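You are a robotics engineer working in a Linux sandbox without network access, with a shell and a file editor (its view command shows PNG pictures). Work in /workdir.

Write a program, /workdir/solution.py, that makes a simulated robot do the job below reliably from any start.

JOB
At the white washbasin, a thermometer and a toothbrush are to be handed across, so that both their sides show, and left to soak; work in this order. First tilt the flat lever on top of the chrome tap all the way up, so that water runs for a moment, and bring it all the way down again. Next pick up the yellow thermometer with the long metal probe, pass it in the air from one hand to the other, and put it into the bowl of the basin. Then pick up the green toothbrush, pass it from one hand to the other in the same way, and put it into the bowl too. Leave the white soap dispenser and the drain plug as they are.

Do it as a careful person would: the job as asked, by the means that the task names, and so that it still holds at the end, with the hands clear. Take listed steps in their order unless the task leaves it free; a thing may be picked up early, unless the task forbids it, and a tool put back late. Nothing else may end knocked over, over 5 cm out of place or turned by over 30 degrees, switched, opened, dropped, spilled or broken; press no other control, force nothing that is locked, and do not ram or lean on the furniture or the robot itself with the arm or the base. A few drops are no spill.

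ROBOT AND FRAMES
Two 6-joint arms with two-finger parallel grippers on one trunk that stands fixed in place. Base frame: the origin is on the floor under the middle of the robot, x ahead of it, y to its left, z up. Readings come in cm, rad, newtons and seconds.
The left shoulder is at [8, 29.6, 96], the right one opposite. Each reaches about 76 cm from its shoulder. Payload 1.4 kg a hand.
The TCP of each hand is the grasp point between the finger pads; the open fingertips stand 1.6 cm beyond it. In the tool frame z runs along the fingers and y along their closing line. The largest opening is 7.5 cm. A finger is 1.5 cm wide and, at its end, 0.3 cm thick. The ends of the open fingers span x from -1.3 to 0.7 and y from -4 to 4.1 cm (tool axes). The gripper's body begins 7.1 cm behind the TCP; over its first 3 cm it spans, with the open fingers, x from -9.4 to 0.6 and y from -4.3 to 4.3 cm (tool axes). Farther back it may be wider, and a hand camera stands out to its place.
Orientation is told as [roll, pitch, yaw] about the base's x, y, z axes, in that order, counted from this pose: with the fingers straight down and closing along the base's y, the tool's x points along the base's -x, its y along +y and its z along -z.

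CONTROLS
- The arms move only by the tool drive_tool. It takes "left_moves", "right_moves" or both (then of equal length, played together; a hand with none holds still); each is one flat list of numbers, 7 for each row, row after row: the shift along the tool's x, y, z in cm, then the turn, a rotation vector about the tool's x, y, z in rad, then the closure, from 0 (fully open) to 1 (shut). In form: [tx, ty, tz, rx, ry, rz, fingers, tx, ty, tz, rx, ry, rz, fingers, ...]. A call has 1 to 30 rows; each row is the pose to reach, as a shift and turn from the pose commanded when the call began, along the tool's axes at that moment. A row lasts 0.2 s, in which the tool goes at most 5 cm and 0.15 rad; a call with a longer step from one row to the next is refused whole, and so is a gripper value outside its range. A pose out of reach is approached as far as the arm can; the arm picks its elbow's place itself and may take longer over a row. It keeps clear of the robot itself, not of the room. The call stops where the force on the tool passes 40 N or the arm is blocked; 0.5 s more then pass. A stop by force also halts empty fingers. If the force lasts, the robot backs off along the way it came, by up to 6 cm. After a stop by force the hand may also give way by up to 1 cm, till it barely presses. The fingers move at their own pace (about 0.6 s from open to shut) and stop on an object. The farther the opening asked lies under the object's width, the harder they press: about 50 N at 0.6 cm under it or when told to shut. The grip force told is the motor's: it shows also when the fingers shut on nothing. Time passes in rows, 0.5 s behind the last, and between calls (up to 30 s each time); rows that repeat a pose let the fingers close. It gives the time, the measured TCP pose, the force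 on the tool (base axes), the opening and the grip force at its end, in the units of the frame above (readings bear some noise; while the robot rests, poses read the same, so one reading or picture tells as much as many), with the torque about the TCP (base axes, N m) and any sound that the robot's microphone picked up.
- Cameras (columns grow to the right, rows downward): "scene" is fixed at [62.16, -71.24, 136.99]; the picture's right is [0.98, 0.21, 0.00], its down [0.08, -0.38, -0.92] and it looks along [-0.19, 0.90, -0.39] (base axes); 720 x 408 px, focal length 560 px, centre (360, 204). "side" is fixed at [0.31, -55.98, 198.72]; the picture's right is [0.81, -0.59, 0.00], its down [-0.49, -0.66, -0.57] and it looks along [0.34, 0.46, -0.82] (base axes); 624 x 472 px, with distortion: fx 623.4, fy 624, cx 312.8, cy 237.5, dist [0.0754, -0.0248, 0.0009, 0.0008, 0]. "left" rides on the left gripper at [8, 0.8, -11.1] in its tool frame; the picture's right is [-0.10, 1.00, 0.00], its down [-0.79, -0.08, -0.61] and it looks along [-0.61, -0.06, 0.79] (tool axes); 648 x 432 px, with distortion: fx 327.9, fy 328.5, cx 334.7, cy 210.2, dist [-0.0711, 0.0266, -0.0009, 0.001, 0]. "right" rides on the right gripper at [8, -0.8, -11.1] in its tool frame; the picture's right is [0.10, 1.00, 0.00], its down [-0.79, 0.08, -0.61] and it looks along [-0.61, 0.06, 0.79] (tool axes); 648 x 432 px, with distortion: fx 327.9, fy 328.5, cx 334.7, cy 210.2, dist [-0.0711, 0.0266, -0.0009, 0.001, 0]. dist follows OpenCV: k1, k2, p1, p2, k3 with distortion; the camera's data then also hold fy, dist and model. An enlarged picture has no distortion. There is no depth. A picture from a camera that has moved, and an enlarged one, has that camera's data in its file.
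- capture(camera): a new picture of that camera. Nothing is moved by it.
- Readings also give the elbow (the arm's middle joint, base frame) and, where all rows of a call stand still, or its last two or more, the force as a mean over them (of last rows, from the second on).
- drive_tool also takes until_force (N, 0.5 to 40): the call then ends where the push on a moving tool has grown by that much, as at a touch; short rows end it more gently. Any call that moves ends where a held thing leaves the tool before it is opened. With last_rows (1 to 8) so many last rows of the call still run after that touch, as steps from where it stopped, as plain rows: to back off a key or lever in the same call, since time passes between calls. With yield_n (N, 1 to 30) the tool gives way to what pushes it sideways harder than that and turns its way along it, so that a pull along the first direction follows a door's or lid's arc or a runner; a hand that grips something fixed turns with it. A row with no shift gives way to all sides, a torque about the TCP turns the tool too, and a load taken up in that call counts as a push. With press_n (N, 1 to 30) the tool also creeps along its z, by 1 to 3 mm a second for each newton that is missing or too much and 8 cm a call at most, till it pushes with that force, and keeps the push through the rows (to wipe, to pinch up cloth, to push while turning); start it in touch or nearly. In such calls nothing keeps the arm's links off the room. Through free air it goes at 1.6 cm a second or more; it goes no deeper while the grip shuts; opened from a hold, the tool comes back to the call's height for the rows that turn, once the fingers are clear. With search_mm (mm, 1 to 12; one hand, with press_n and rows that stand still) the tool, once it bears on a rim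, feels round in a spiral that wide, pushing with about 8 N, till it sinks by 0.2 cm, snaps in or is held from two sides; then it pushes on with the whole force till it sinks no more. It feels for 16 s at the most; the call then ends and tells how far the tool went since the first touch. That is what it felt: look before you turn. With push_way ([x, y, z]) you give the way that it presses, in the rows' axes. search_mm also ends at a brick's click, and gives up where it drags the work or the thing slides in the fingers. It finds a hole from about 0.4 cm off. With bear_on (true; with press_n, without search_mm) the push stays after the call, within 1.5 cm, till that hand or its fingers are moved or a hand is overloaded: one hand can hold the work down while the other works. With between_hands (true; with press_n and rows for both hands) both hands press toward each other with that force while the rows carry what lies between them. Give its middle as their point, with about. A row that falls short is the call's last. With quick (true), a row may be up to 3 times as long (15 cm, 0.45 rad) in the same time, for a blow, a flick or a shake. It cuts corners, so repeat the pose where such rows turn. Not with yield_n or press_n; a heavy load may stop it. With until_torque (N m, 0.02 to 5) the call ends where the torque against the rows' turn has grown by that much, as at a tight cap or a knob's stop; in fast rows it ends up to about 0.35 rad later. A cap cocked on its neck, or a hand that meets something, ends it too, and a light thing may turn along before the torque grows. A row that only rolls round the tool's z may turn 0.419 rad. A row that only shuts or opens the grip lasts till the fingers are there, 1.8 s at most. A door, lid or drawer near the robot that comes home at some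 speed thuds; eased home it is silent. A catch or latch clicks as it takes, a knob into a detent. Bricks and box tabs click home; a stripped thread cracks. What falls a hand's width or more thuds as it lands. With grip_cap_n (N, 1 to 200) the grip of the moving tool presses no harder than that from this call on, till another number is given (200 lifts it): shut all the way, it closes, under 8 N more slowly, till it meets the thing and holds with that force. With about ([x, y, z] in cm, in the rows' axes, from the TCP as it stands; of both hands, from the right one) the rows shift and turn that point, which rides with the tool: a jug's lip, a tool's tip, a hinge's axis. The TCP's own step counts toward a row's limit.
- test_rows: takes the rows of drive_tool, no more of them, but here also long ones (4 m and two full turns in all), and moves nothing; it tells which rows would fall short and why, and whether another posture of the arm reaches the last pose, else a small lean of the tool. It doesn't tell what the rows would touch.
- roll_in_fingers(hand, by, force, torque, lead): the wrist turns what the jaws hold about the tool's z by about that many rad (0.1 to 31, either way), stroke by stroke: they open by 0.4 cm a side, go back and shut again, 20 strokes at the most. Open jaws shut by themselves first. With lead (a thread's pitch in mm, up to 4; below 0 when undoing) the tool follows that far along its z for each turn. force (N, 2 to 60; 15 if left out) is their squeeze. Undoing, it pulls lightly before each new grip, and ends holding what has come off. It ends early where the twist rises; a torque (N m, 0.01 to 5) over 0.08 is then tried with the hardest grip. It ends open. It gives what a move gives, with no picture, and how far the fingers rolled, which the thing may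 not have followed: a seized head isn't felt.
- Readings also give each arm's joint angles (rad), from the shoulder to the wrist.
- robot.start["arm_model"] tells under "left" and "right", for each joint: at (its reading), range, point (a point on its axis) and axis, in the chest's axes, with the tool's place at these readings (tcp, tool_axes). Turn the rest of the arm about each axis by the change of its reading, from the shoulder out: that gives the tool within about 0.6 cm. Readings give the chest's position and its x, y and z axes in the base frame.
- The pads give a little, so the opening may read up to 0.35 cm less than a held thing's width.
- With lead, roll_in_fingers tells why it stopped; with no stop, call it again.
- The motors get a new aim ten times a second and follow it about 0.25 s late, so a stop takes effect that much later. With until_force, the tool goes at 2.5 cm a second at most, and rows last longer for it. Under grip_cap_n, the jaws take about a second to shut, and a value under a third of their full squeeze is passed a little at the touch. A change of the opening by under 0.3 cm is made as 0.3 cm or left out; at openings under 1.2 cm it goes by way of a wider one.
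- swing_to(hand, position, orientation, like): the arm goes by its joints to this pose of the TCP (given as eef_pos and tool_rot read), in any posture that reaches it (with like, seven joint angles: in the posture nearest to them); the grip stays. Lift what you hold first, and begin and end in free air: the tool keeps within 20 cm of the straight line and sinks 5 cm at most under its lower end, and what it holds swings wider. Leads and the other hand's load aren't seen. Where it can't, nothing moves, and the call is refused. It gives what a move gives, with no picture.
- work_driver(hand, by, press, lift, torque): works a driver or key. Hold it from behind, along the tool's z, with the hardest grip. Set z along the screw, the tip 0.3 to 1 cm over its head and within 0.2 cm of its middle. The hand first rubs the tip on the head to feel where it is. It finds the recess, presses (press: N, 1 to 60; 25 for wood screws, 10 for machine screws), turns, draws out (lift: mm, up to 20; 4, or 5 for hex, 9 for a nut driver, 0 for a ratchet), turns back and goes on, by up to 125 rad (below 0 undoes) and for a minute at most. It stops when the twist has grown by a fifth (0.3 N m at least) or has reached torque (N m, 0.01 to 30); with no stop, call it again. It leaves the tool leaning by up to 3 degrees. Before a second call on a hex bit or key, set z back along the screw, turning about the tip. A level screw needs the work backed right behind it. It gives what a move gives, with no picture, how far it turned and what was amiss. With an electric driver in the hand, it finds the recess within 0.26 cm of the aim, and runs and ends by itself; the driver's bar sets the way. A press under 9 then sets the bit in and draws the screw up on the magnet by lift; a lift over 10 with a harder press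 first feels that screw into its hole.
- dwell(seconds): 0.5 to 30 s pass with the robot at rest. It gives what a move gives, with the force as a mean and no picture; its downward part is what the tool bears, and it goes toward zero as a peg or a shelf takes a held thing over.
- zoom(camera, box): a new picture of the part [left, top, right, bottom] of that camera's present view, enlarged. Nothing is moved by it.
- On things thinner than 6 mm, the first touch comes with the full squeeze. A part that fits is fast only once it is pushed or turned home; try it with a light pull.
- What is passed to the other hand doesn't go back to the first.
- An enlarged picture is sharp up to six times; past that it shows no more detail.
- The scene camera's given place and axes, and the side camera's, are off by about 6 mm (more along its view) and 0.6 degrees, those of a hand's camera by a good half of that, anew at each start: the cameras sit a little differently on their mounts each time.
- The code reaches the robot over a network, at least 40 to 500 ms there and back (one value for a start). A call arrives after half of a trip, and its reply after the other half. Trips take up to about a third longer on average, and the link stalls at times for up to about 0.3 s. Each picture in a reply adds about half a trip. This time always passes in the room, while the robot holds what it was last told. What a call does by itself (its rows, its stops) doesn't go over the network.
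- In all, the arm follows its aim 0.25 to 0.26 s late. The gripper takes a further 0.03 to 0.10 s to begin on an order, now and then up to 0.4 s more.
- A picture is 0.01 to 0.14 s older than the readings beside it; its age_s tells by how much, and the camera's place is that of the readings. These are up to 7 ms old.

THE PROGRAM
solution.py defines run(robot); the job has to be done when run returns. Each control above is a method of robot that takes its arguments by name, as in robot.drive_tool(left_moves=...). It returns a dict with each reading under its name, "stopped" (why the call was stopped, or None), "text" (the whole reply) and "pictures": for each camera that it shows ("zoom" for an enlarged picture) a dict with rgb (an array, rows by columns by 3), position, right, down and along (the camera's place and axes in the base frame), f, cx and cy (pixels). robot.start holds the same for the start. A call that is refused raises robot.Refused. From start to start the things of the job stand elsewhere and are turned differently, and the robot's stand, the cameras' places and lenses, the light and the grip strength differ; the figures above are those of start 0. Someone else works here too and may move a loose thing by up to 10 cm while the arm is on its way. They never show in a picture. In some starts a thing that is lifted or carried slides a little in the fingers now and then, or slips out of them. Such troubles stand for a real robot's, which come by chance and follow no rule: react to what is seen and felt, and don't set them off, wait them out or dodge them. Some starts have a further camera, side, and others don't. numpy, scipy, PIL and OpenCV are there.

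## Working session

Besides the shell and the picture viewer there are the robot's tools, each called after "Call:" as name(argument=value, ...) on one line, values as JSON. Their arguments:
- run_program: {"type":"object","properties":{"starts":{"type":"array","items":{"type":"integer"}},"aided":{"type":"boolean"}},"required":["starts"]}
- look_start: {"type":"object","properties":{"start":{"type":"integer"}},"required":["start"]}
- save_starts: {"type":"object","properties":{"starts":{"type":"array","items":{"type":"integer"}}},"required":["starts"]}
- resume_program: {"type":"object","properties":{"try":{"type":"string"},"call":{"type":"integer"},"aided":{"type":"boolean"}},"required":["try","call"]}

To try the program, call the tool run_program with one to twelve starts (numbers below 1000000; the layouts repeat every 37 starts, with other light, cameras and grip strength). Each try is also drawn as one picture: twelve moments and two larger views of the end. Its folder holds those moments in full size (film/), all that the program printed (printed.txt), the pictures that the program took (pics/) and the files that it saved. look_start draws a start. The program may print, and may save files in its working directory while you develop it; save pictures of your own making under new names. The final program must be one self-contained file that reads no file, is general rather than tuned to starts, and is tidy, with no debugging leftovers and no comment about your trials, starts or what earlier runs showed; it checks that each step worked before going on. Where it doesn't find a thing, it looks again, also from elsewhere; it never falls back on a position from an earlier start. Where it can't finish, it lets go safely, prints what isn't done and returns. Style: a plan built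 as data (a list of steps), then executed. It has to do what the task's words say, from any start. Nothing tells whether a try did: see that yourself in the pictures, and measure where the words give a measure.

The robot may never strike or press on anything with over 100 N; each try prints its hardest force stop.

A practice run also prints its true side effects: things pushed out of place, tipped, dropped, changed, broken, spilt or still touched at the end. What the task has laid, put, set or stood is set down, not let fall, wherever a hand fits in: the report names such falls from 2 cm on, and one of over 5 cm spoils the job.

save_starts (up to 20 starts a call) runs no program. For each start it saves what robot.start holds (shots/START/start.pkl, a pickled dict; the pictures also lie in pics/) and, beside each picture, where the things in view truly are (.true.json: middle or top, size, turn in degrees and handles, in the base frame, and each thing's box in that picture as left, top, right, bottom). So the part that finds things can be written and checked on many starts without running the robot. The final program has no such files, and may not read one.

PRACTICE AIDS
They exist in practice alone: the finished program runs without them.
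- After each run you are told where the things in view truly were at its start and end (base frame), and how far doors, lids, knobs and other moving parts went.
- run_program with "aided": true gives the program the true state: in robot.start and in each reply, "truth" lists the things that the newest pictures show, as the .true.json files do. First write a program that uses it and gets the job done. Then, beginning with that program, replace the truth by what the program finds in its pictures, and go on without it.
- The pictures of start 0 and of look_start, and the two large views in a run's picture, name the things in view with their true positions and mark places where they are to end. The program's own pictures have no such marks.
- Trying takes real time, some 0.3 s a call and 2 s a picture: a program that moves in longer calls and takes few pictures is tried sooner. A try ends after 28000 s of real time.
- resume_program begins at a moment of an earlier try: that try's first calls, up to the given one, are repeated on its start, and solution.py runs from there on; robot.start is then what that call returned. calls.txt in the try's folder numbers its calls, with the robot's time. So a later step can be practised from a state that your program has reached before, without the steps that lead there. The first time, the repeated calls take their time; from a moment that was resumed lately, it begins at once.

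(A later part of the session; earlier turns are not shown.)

```bash
cd /workdir && ls && wc -l src/*.py && ls runs | tail -30
```

```text
__pycache__
ba.pkl
base.py
build.sh
cr.py
dev.py
devtail.py
dry.py
dry_old.py
e1.py
e2.py
e3.py
ed.py
ev.sh
fits.pkl
gm.py
grid.py
hv.py
lib.py
mont.py
o.txt
o1.txt
o2.txt
old
pics
pv.py
runs
shots
solution.py
src
src_v1
src_v2
src_v3
src_v4
start0
summ.py
t1.py
t10.py
t11.py
t12.py
t13.py
t14.py
t15.py
t16.py
t17.py
t18.py
t19.py
t2.py
t20.py
t21.py
t22.py
t23.py
t24.py
t25.py
t26.py
t27.py
t28.py
t29.py
t3.py
t30.py
t31.py
t32.py
t33.py
t34.py
t35.py
t36.py
t37.py
t38.py
t39.py
t4.py
t40.py
t41.py
t42.py
t43.py
t44.py
t45.py
t46.py
t47.py
t48.py
t49.py
t5.py
t50.py
t51.py
t52.pkl
t52.py
t53.py
t54.py
t55.py
t6.py
t7.py
t8.py
t9.py
v
views.pkl
wrap1.py
x1.py
x2.py
x3.py
x4.py
x5.py
x6.py
  118 src/a_geom.py
   48 src/b_world.py
  120 src/c_arm.py
  151 src/d_view.py
  138 src/e_locate.py
  325 src/f_hand.py
  181 src/g_things.py
  115 src/h_tap.py
  191 src/i_pick.py
  178 src/j_pass.py
   62 src/k_run.py
 1627 total
018_start188
018_start190
018_start192
018_start194
018_start196
018_start198
018_start200
018_start202
018_start204
018_start206
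019_start208
019_start210
019_start212
019_start214
019_start216
019_start218
019_start220
019_start64
020_start222
020_start223
020_start224
020_start225
020_start226
020_start227
020_start228
020_start229
020_start230
020_start231
020_start232
020_start233
```

```bash
cd /workdir && ls runs/020_start230 && tail -80 runs/020_start230/dbg.txt && cat runs/020_start230/printed.txt
```

```text
calls.txt
dbg.txt
dev.pkl
film
film.png
pics
printed.txt
solution.py
    spot thermometer [-16.2   2.2  76.9] 147 v0.6 err [ 0.71  0.14 -0.78] yaw -3 tilt 69
    spot toothbrush [-2.6 12.4 86.2] 86 v4.7 err [ 0.74  0.1  -0.06] yaw -1 tilt 91
  plan_pick 3.2s None
  plan_pick 2.4s ('[ 3.9 -0.3  0.7] x[ 0.85 -0.   -0.53] z[-0.51  0.29 -0.81]', np.float64(4.8))
  look 36 right 02 11 at [-22.54   5.67  82.45] step [-0.28 -0.72  0.  ] [ 1.1  0.6 -0.7]
    spot thermometer [-16.8   1.8  77.5] 151 v1.8 err [-0.1  -0.55 -0.43] yaw 1 tilt 69
    spot toothbrush [ 0.7 13.8 86.5] 97 v0.2 err [3.5  1.48 0.19] yaw 10 tilt 91
   ! 39 stopped in row 3 (right hand): the force on the tool passed its limit at 41 N (the readings are from after the stop); the commanded pose is now the measured one ['stopped in row 3 (right hand): the force on the tool passed its limit at 41 N (the readings are from after the stop); the commanded pose is now the measured one']
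  close_in right False
  grip 41 right 7.5 -> 7.49 0.0 at [-33.32   0.28 105.43] moved [ 0.01 -0.06  0.19] F [ 0.9 -0.1 -1.1]
  plan_pick 2.9s None
  plan_pick 2.4s ('[ 3.8 -0.3  0.7] x[ 0.93  0.13 -0.35] z[-0.37  0.33 -0.87]', np.float64(4.8))
  look 43 right 01 11 at [-21.6    5.15  82.23] step [ 0.05 -0.12  0.29] [-0.2  0.2 -0.4]
    spot toothbrush [ 2.6 13.6 86.4] 87 v0.2 err [5.89 1.29 0.02] yaw -0 tilt 91
  close_in right False
  grip 45 right 7.5 -> 7.49 0.2 at [-33.36   0.24 105.36] moved [-0.03 -0.1   0.12] F [ 0.1  1.7 -2. ]
  look 46 right 12345 53 at [-33.38   0.43 105.42] step [-0.03  0.18 -0.06] [-0.2 -0.1  0.4]
    spot thermometer [-16.1   2.1  76.9] 148 v0.8 err [ 0.77 -0.04 -0.65] yaw -2 tilt 69
    spot toothbrush [-2.5 12.3 86.2] 86 v1.9 err [ 0.78  0.   -0.09] yaw -1 tilt 91
  plan_pick 2.6s None
  plan_pick 2.8s ('[ 3.9 -0.2  0.8] x[ 0.84 -0.03 -0.53] z[-0.51  0.24 -0.82]', np.float64(4.8))
  look 48 right 02 15 at [-21.54   4.67  82.49] step [-0.16 -0.1  -0.03] [ 0.1  0.3 -0. ]
    spot thermometer [-16.4   1.6  77.3] 150 v2.0 err [ 0.33 -0.8  -0.69] yaw -0 tilt 69
    spot toothbrush [ 0.2 12.  86.6] 88 v0.2 err [ 3.44 -0.37  0.29] yaw 1 tilt 91
  close_in right False
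  grip 50 right 7.5 -> 7.49 0.1 at [-33.35   0.33 105.26] moved [-0.04  0.06  0.03] F [ 0.6  0.9 -2.9]
  plan_pick 2.9s ('[ 3.9 -0.4  0.8] x[ 0.86  0.06 -0.51] z[-0.49  0.38 -0.78]', np.float64(4.2))
  look 52 left 02 14 at [-21.59   6.75  82.63] step [-0.33  0.2   0.08] [-0.1  0.1 -0.1]
    spot thermometer [-16.4   1.3  77.4] 155 v3.0 err [ 0.19 -1.41 -0.85] yaw 5 tilt 69
    spot toothbrush [ 2.4 13.6 86.7] 93 v0.2 err [5.37 1.23 0.34] yaw 6 tilt 91
  close_in left False
  plan_pick 2.8s ('[ 3.6 -0.4  1.3] x[ 0.94 -0.01 -0.35] z[-0.32  0.39 -0.87]', np.float64(3.8))
  look 54 left 0 3 at [-21.25   7.27  81.8 ] step [0. 0. 0.] [0. 0. 0.]
    spot thermometer [-15.9   1.4  77. ] 154 v3.7 err [ 0.68 -1.24 -1.12] yaw 4 tilt 69
    spot toothbrush [ 4.2 15.  86.5] 101 v0.2 err [6.78 2.62 0.17] yaw 14 tilt 91
  close_in left False
  RAISED Setback("the thermometer couldn't be picked up") 
STEP make_safe call 54 t 145.2
  grip 56 left 7.5 -> 7.49 0.1 at [-9.14 35.2  95.61] moved [ 0.    0.06 -0.  ] F [-0.2 -1.3 -0.1]
STEP pick_up thermometer call 56 t 152.1
  plan_pick 3.9s None
  plan_pick 3.6s None
  RAISED Setback('no hand can get at the thermometer') 
STEP make_safe call 56 t 152.1
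STEP pick_up thermometer call 56 t 152.1
  look 58 right 12345 53 at [-33.42   0.34 105.44] step [ 0.06  0.03 -0.12] [ 0.2 -0.2  0.1]
    spot thermometer [-16.    2.1  76.9] 148 v0.8 err [ 0.84 -0.02 -0.64] yaw -2 tilt 69
    spot toothbrush [-2.5 12.4 86.3] 86 v2.0 err [ 0.77  0.08 -0.05] yaw -1 tilt 91
  plan_pick 3.7s None
  plan_pick 3.0s ('[ 3.7 -0.1  1.4] x[ 0.91 -0.18 -0.37] z[-0.39 -0.04 -0.92]', np.float64(4.2))
  look 60 right 02 16 at [-21.95   2.9   82.97] step [-0.05  0.14 -0.15] [-0.4  0.1  0.1]
    spot thermometer [-15.9   1.8  76.9] 146 v2.2 err [ 1.04 -0.31 -1.12] yaw -4 tilt 69
    spot toothbrush [ 0.4 12.  86.3] -90 v0.0 err [ 3.44 -5.93  0.04] yaw -177 tilt 91
  close_in right False
  grip 62 right 7.5 -> 7.49 0.0 at [-33.23   0.26 105.42] moved [-0.02 -0.05  0.2 ] F [ 0.6 -1.4 -0.3]
  plan_pick 3.2s None
  plan_pick 3.1s ('[ 3.9 -0.4  0.9] x[ 0.86  0.06 -0.51] z[-0.49  0.38 -0.78]', np.float64(4.2))
  look 64 right 02 17 at [-21.93   3.89  83.34] step [-0.14 -0.24  0.16] [ 0.   0.7 -0.2]
    spot thermometer [-15.2   1.2  76.7] 149 v3.6 err [ 1.62 -1.05 -1.13] yaw -1 tilt 69
    spot toothbrush [ 2.  11.2 86.8] -92 v0.0 err [ 5.08 -6.69  0.45] yaw -179 tilt 91
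  close_in right False
  grip 66 right 7.5 -> 7.49 0.1 at [-33.25   0.16 105.38] moved [-0.05 -0.08  0.05] F [1.9 0.2 0. ]
  plan_pick 3.7s None
  plan_pick 3.3s None
  RAISED Setback('no hand can get at the thermometer') 
STEP make_safe call 66 t 195.6
STEP pick_up thermometer call 66 t 195.6
  look 68 right 12345 52 at [-33.21   0.3  105.46] step [-0.04  0.07 -0.07] [ 0.2 -0.4  0.1]
    spot thermometer [-15.4   2.6  76.8] 154 v0.8 err [ 1.17 -0.04 -0.1 ] yaw 4 tilt 69
    spot toothbrush [-2.4 12.4 86.2] 87 v1.8 err [ 0.89  0.08 -0.09] yaw -0 tilt 91
  plan_pick 3.5s ('[2.8 0.8 1.4] x[ 0.74  0.   -0.67] z[-0.67 -0.   -0.74]', np.float64(4.2))
  look 71 left 012467 50 at [-19.29   9.04  82.66] step [-0.19 -0.51 -0.52] [0.3 1.  0.8]
    spot thermometer [-16.1   0.6  76.9] 155 v0.6 err [ 0.47 -2.18 -1.41] yaw 5 tilt 69
  close_in left False
  plan_pick 3.3s None
  grip 74 left 7.5 -> 7.49 0.1 at [-9.2  35.43 95.55] moved [-0.02  0.17 -0.02] F [ 0.6 -0.6 -1.9]
  plan_pick 3.7s None
  RAISED Setback('no hand can get at the thermometer') 
STEP make_safe call 74 t 232.7
END 74 232.7
Not done: handing the thermometer across into the bowl, taking the hands away (no hand can get at the thermometer).
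```

View /workdir/runs/020_start230/film.png

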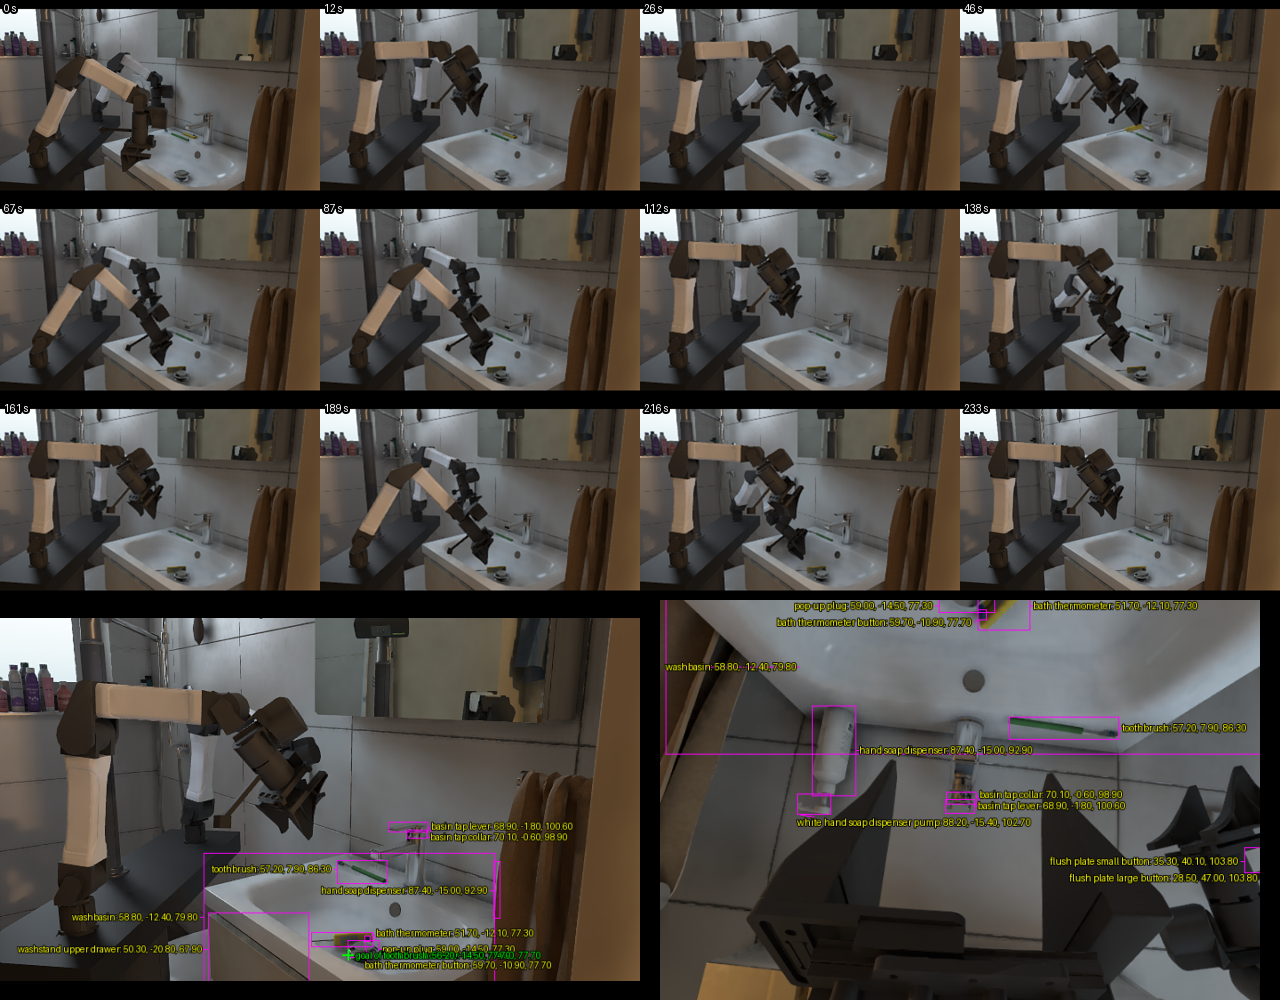

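```bash
cd /workdir && head -60 runs/020_start230/dbg.txt | cut -c1-220 && cat src/i_pick.py
```

```text
STEP find_basin call 0 t 0
  look 3 right 012346 49 at [-33.97   2.56 104.95] step [1.26 2.52 0.06] [-1.9  2.1  3.1]
    spot thermometer [ 1.2 12.2 86.3] 88 v1.3 err [ 0.52  0.03 -0.06] yaw -2 tilt 2
    spot toothbrush [-4.1 13.8 86.2] 88 v1.5 err [ 0.63  0.03 -0.4 ] yaw -2 tilt 0
STEP look_over call 3 t 4.9
  look 5 right 123456 67 at [-32.5    0.17 106.08] step [-0.5   0.13  0.2 ] [-0.2 -0.3 -0.2]
    spot thermometer [ 1.1 12.1 86.3] 87 v2.8 err [ 0.54 -0.03 -0.06] yaw -3 tilt 2
    spot toothbrush [-4.2 13.7 86.2] 88 v2.9 err [ 0.59 -0.03 -0.42] yaw -2 tilt 0
  look 7 left 0235 39 at [-8.78 35.67 96.24] step [ 0.5   0.29 -0.45] [ 1.  -1.  -0.7]
    spot toothbrush [-4.7 13.  86.3] 90 v3.5 err [ 0.01 -0.73 -0.32] yaw 0 tilt 0
  look 9 left 0123 37 at [-4.9  21.83 96.04] step [ 0.03 -0.17  0.48] [ 0.7  0.7 -0.4]
    spot thermometer [ 0.8 12.  86.4] 90 v4.6 err [-0.02 -0.16  0.09] yaw 0 tilt 2
    spot toothbrush [-4.6 13.4 86.3] 90 v5.0 err [ 0.   -0.31 -0.31] yaw 0 tilt 0
STEP pick_up thermometer call 9 t 17.5
  plan_pick 0.9s ('[2.5 0.2 1.4] x[ 0.84 -0.1  -0.53] z[-0.54 -0.16 -0.82]', np.float64(4.2))
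  look 11 left 023 32 at [-0.46 17.65 92.89] step [-0.13 -0.2  -0.08] [ 0.3  0.1 -0.1]
    spot thermometer [ 0.8 12.2 86.4] 90 v6.5 err [-0.06  0.05  0.09] yaw 0 tilt 2
    spot toothbrush [-2.2 12.2 86.3] 87 v1.5 err [-0.02 -0.14 -0.31] yaw 1 tilt 6
  close_in left False
  plan_pick 1.0s ('[-1.3  0.2  1.4] x[ 0.84 -0.1  -0.53] z[-0.54 -0.16 -0.82]', np.float64(3.8))
  look 13 left 023 35 at [-0.14 14.28 92.73] step [-0.02  0.15 -0.03] [-0.1 -0.1  0. ]
    spot thermometer [ 0.7 12.1 86.4] 90 v7.6 err [-0.15 -0.02  0.11] yaw 0 tilt 2
    spot toothbrush [-2.2 12.3 86.3] 87 v1.5 err [-0.1  -0.06 -0.3 ] yaw 1 tilt 6
  look 17 left 023 33 at [ 0.26 12.17 89.96] step [0.08 0.05 0.14] [-0.  -0.2  0.1]
    spot thermometer [ 0.8 12.2 86.4] 90 v8.6 err [-0.1   0.02  0.1 ] yaw 0 tilt 2
    spot toothbrush [-2.2 12.4 86.3] 87 v1.5 err [-0.03  0.07 -0.29] yaw 1 tilt 6
  close_in left True
  grip 20 left 1.9 -> 2.5 54.0 at [ 0.62 10.75 87.99] moved [ 0.05 -0.01  0.24] F [ 2.  -5.   5.6]
  take_up left True
  look 22 left 0123 39 at [ 0.82 11.06 88.42] step [0.22 0.25 0.15] [ 0.5  0.2 -0.3]
    fit hand 0.97 [-0.1   0.03  0.08] [ 4.  0. -0.] err [ 0.23  0.2  -0.11] yaw 0 tilt 7
STEP pass_across thermometer call 22 t 38.0
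  plan_pass 0.2s [-18.    7.2  92.2] x[-0.97  0.16  0.18] z[-0.19 -0.98 -0.11]
DROP at [-10.64   8.76  94.43] 23
  RAISED Setback('the thermometer slipped out of the fingers') 
STEP make_safe call 25 t 49.0
  grip 27 left 7.5 -> 7.49 0.0 at [-9.07 35.38 95.79] moved [-0.05  0.23 -0.07] F [ 0.8 -2.5  0.8]
STEP pick_up thermometer call 27 t 54.7
  look 29 right 123456 65 at [-32.73   0.09 105.92] step [-0.09  0.09  0.04] [-0.1  0.1  0. ]
    spot thermometer [-16.2   2.2  76.9] 146 v0.7 err [ 0.66  0.15 -0.82] yaw -4 tilt 69
    spot toothbrush [-2.6 12.4 86.2] 86 v3.2 err [ 0.72  0.03 -0.07] yaw -1 tilt 91
  plan_pick 2.2s None
  plan_pick 2.0s ('[ 3.9 -0.3  0.7] x[ 0.85  0.03 -0.52] z[-0.5   0.33 -0.8 ]', np.float64(4.8))
  look 31 right 2 7 at [-22.19   6.59  82.27] step [0. 0. 0.] [0. 0. 0.]
  close_in right False
  grip 33 right 7.5 -> 7.49 0.1 at [-33.04  -0.02 105.91] moved [0. 0. 0.] F [ 0.3  0.9 -2.7]
  look 34 right 123456 62 at [-33.01  -0.   105.89] step [-0.02  0.02  0.04] [ 0.1 -0.1  0. ]
    spot thermometer [-16.2   2.2  76.9] 147 v0.6 err [ 0.71  0.14 -0.78] yaw -3 tilt 69
    spot toothbrush [-2.6 12.4 86.2] 86 v4.7 err [ 0.74  0.1  -0.06] yaw -1 tilt 91
  plan_pick 3.2s None
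  plan_pick 2.4s ('[ 3.9 -0.3  0.7] x[ 0.85 -0.   -0.53] z[-0.51  0.29 -0.81]', np.float64(4.8))
  look 36 right 02 11 at [-22.54   5.67  82.45] step [-0.28 -0.72  0.  ] [ 1.1  0.6 -0.7]
    spot thermometer [-16.8   1.8  77.5] 151 v1.8 err [-0.1  -0.55 -0.43] yaw 1 tilt 69
    spot toothbrush [ 0.7 13.8 86.5] 97 v0.2 err [3.5  1.48 0.19] yaw 10 tilt 91
   ! 39 stopped in row 3 (right hand): the force on the tool passed its limit at 41 N (the readings are from after the stop); the commanded pose is now the measured one ['stopped in row 3 (right hand): the force on the t
  close_in right False
  grip 41 right 7.5 -> 7.49 0.0 at [-33.32   0.28 105.43] moved [ 0.01 -0.06  0.19] F [ 0.9 -0.1 -1.1]
  plan_pick 2.9s None
  plan_pick 2.4s ('[ 3.8 -0.3  0.7] x[ 0.93  0.13 -0.35] z[-0.37  0.33 -0.87]', np.float64(4.8))
  look 43 right 01 11 at [-21.6    5.15  82.23] step [ 0.05 -0.12  0.29] [-0.2  0.2 -0.4]


# ---------------------------------------------------------------- picking up

def grasp(offset, depth, lean, sign=1, roll=0, turn=0):
    """A tool pose in a thing's frame: from above, with the camera towards its +x or -x end and leaning that way.

    The handle's axis passes between the fingers at this offset from its middle, and at this depth beyond the TCP.
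    """
    axes = rot(turn * DEG * Z) @ rot(roll * DEG * X) @ axes_from(-Z, sign * X) @ rot(-lean * DEG * Y)
    return pose(offset * X - depth * axes[:, 2], axes)


def landed(tool, balls):
    """The tool's pose, raised or lowered till these balls (in its frame) just touch the basin."""
    balls = carry_balls(tool, balls)
    return shifted(tool, np.max(surface_height(balls[:, :3]) + balls[:, 3] - balls[:, 2]) * Z)


def crowding(hand, tool, opening, others):
    """A cost for how close the gripper is to the room, the basin and other things, with its fingertips down."""
    balls = gripper_balls(opening, hand.side)
    upper, balls = balls[:, 2] < -2, carry_balls(tool, balls)
    room, basin, things = Cell.gaps(balls, others)
    gaps = [room.min(), basin[upper].min()]
    return lack([*gaps, things.min()], [0.9, 1.2, 1.0]) + 10 * (min(gaps) < 0.05)


def shallowness(thing, tool, opening):
    """0 where both fingertips come down to the thing's underside, 1 where one only just reaches its top."""
    corners = [[[x, y * opening / 2, FINGER_TIP] for x in (-FINGER_EDGE, FINGER_EDGE)] for y in (-1, 1)]
    return max(0, 0.5 + carry(inv(thing.pose) @ tool, corners)[..., 2].min(1).max() / (2 * thing.half[2]))


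def arm_cost(hand, tools, others, least=0.8):
    """A cost for the arm's postures at these tool poses; inf if it can't take one of them with the least gap."""
    cost = 0.0
    for q in map(hand.solve, tools):
        gaps = [0] if q is None else hand.cell.room(hand.links(q), others)
        if min(gaps) < least:
            return np.inf
        cost += (hand.awkwardness(q) + lack(gaps, 3.0)) / len(tools)
    return cost


def missed_before(thing, tool):
    """A cost for a tool pose like one that didn't work."""
    return 0.6 * sum(np.all(np.less(apart(tool, each), [2.5, 14 * DEG])) for each in thing.missed)


def cheapest(options, further_cost):
    """Of options (cost, ...), the one whose cost and further cost are least together. None if none will do."""
    best, least = None, 10.0
    for option in sorted(options, key=lambda each: each[0]):
        if option[0] >= least:
            break
        total = option[0] + further_cost(*option[1:])
        if total < least:
            best, least = option[1:], total
    return best


def in_bowl(thing):
    return thing.pose is not None and thing.balls(thing.pose)[:, 2].max() < DECK - 2


def plan_pick(cell, thing, hand):
    """The grasp (in the thing's frame) and the opening with which this hand best picks the thing up, or None."""
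    lying, others, options = cell.lying(but=thing), cell.obstacles(hand, but=thing), []
    shares = [-0.45, 0.45] + ([] if thing.taker is None else [0.1]) + ([-0.78, 0.78] if in_bowl(thing) else [])
    leans, rolls, turns = (10, 22, 33, 42), (0, 6, -6, 11, -11, 14, -14, 17, -17, 21, -21), (-9, 0, 9)
    for share, lean, sign, roll, turn, play in itertools.product(shares, leans, (1, -1), rolls, turns, (2.2, 1.6, 1.2)):
        opening = round(2 * thing.half[1] + play, 1)
        grip = grasp(share * thing.half[0], 1.1, lean, sign, roll, turn)
        tool = landed(thing.pose @ grip, gripper_balls(opening, hand.side))
        cost = (roll / 25) ** 2 + (turn / 9) ** 2 / play + ((lean - 27) / 30) ** 2 + 0.4 * (2.2 - play) ** 2
        cost += 0.15 * (share * sign < 0) + 0.5 * (abs(share) > 0.5) + missed_before(thing, tool)
        cost += 2.5 * shallowness(thing, tool, opening) ** 2 + 3 * crowding(hand, tool, opening, lying)
        options.append((cost, tool, opening))
    best = cheapest(options, lambda tool, _: arm_cost(hand, [backed(tool, by) for by in (-1.5, 6)], others))
    return None if best is None else (inv(thing.pose) @ best[0], best[1])


def close_in(hand, thing, grip, opening):
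    """Bring the open fingers close over the thing, while watching it. Tells whether all still lies as planned."""
    planned, neighbours = thing.pose, hand.cell.lying(but=thing)
    if not hand.travel(backed(planned @ grip, 6), opening, margin=1.5):
        return False
    for distance in (3.0, None):
        if thing not in survey(hand):
            thing.pose = None
            return False
        shift, turn = apart(thing.pose, planned)
        before = crowding(hand, thing.pose @ grip, opening, neighbours)
        now = crowding(hand, thing.pose @ grip, opening, hand.cell.lying(but=thing))
        if shift > 1.5 or turn > 10 * DEG or now > 2 * before + 0.3:
            return False
        if distance is not None and not hand.settle(backed(thing.pose @ grip, distance), within=0.15):
            return False
    return True


def draw_out(hand):
    """If part of the held thing is under the plug's cap, move it out from there by the shortest way."""
    thing = hand.load
    frame = hand.tool() @ thing.grip
    along = np.clip(carry(inv(frame), PLUG)[0], -thing.half[0], thing.half[0] + thing.tail[0])
    nearest = carry(frame, along * X) - PLUG
    radius = thing.half[1] if along < thing.half[0] + 1 else thing.tail[1]
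    lacking = PLUG_RADIUS + radius + 0.8 - np.hypot(*nearest[:2])
    if nearest[2] < 0 < lacking:
        goal = shifted(hand.tool(), lacking * unit(nearest * [1, 1, 0]) + 0.5 * Z)
        hand.slide(goal, step=0.5, opening=0, push=NO_PUSH)


def lift(hand):
    """Raise the held thing off the basin, the way that has most room."""
    others, balls = hand.cell.obstacles(hand), hand.balls()

    def cost(by):
        crowded = sum(lack(hand.cell.room(balls + [*share * by, 0], others), 2.5) for share in (0.3, 0.6, 1))
        return crowded + 0.02 * np.linalg.norm(by)

    ways = np.array(list(itertools.product((-2, -1, 0), (-2, -1, 0, 1, 2), (3.5,))))
    hand.slide(shifted(hand.tool(), min(ways, key=cost)), step=0.7, opening=0, push=NO_PUSH)


def pinch(hand, thing, **options):
    """Close the fingers on the thing's handle, and tell whether they hold it. If not, open them again.

    On a wide handle they are told to stop early, so that one finger alone can't shove it far.
    """
    before, width = hand.opening, 2 * thing.half[1]
    hand.set_opening(width - 0.7 if width > 2 else 0, **options)
    if -0.4 < hand.width - width < 0.7:
        return True
    hand.set_opening(before, push=NO_PUSH)
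    return False


def take_up(hand, thing, grip):
    """Go down round the thing, shut the fingers and lift. Tells whether they hold it."""
    tool = landed(thing.pose @ grip, gripper_balls(round(hand.width, 1), hand.side))
    hand.slide(backed(tool, -0.3), step=0.6)
    hand.drive([hand.q], push=-2.5 * Z, rest=2)
    if hand.tool()[2, 3] < tool[2, 3] + 0.8 and pinch(hand, thing, push=-2.5 * Z):
        hand.hold(thing, thing.pose)
        draw_out(hand)
        lift(hand)
        return True
    hand.slide(backed(tool, 6), push=NO_PUSH)
    return False


def check_grip(hand):
    """See how the thing now sits in the fingers; it may have slid along them or swung between them. Gives the view."""
    thing, view = hand.load, hand.look()
    for swung, slid in ((0, 0), (0, -2), (0, 2), (-25, 0), (25, 0), (0, -4), (0, 4)):
        guess = hand.tool() @ pose(axes=rot(swung * DEG * Y)) @ thing.grip @ pose(slid * X)
        fit = thing.fit(guess, Thing.IN_HAND, [view])
        if fit is not None and fit[1] > 0.6:
            thing.grip = inv(hand.tool()) @ thing.oriented(fit[0], thing.blue_vote(view, fit[0]))
            break
    return view


def pick_up(cell, name):
    """Take the thing in a hand. One that is in the bowl after its pass stays there if its taker can't get at it."""
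    thing = cell.things[name]
    for _ in range(6):
        if thing.pose is None:
            look_for(cell, thing)
        soaking = thing.taker is not None and in_bowl(thing)
        first = thing.taker or cell.left
        for hand in [first] if soaking else [first, cell.other(first)]:
            stand_by(cell.other(hand))
            plan = plan_pick(cell, thing, hand)
            if plan is not None:
                break
        else:
            if soaking:
                return
            thing.pose = None
            raise Setback(f"no hand can get at the {name}")
        planned = thing.pose
        if close_in(hand, thing, *plan) and take_up(hand, thing, plan[0]):
            check_grip(hand)
            return
        if thing.pose is None or apart(thing.pose, planned)[0] < 1.5:
            thing.missed.append(planned @ plan[0])
    raise Setback(f"the {name} couldn't be picked up")
```

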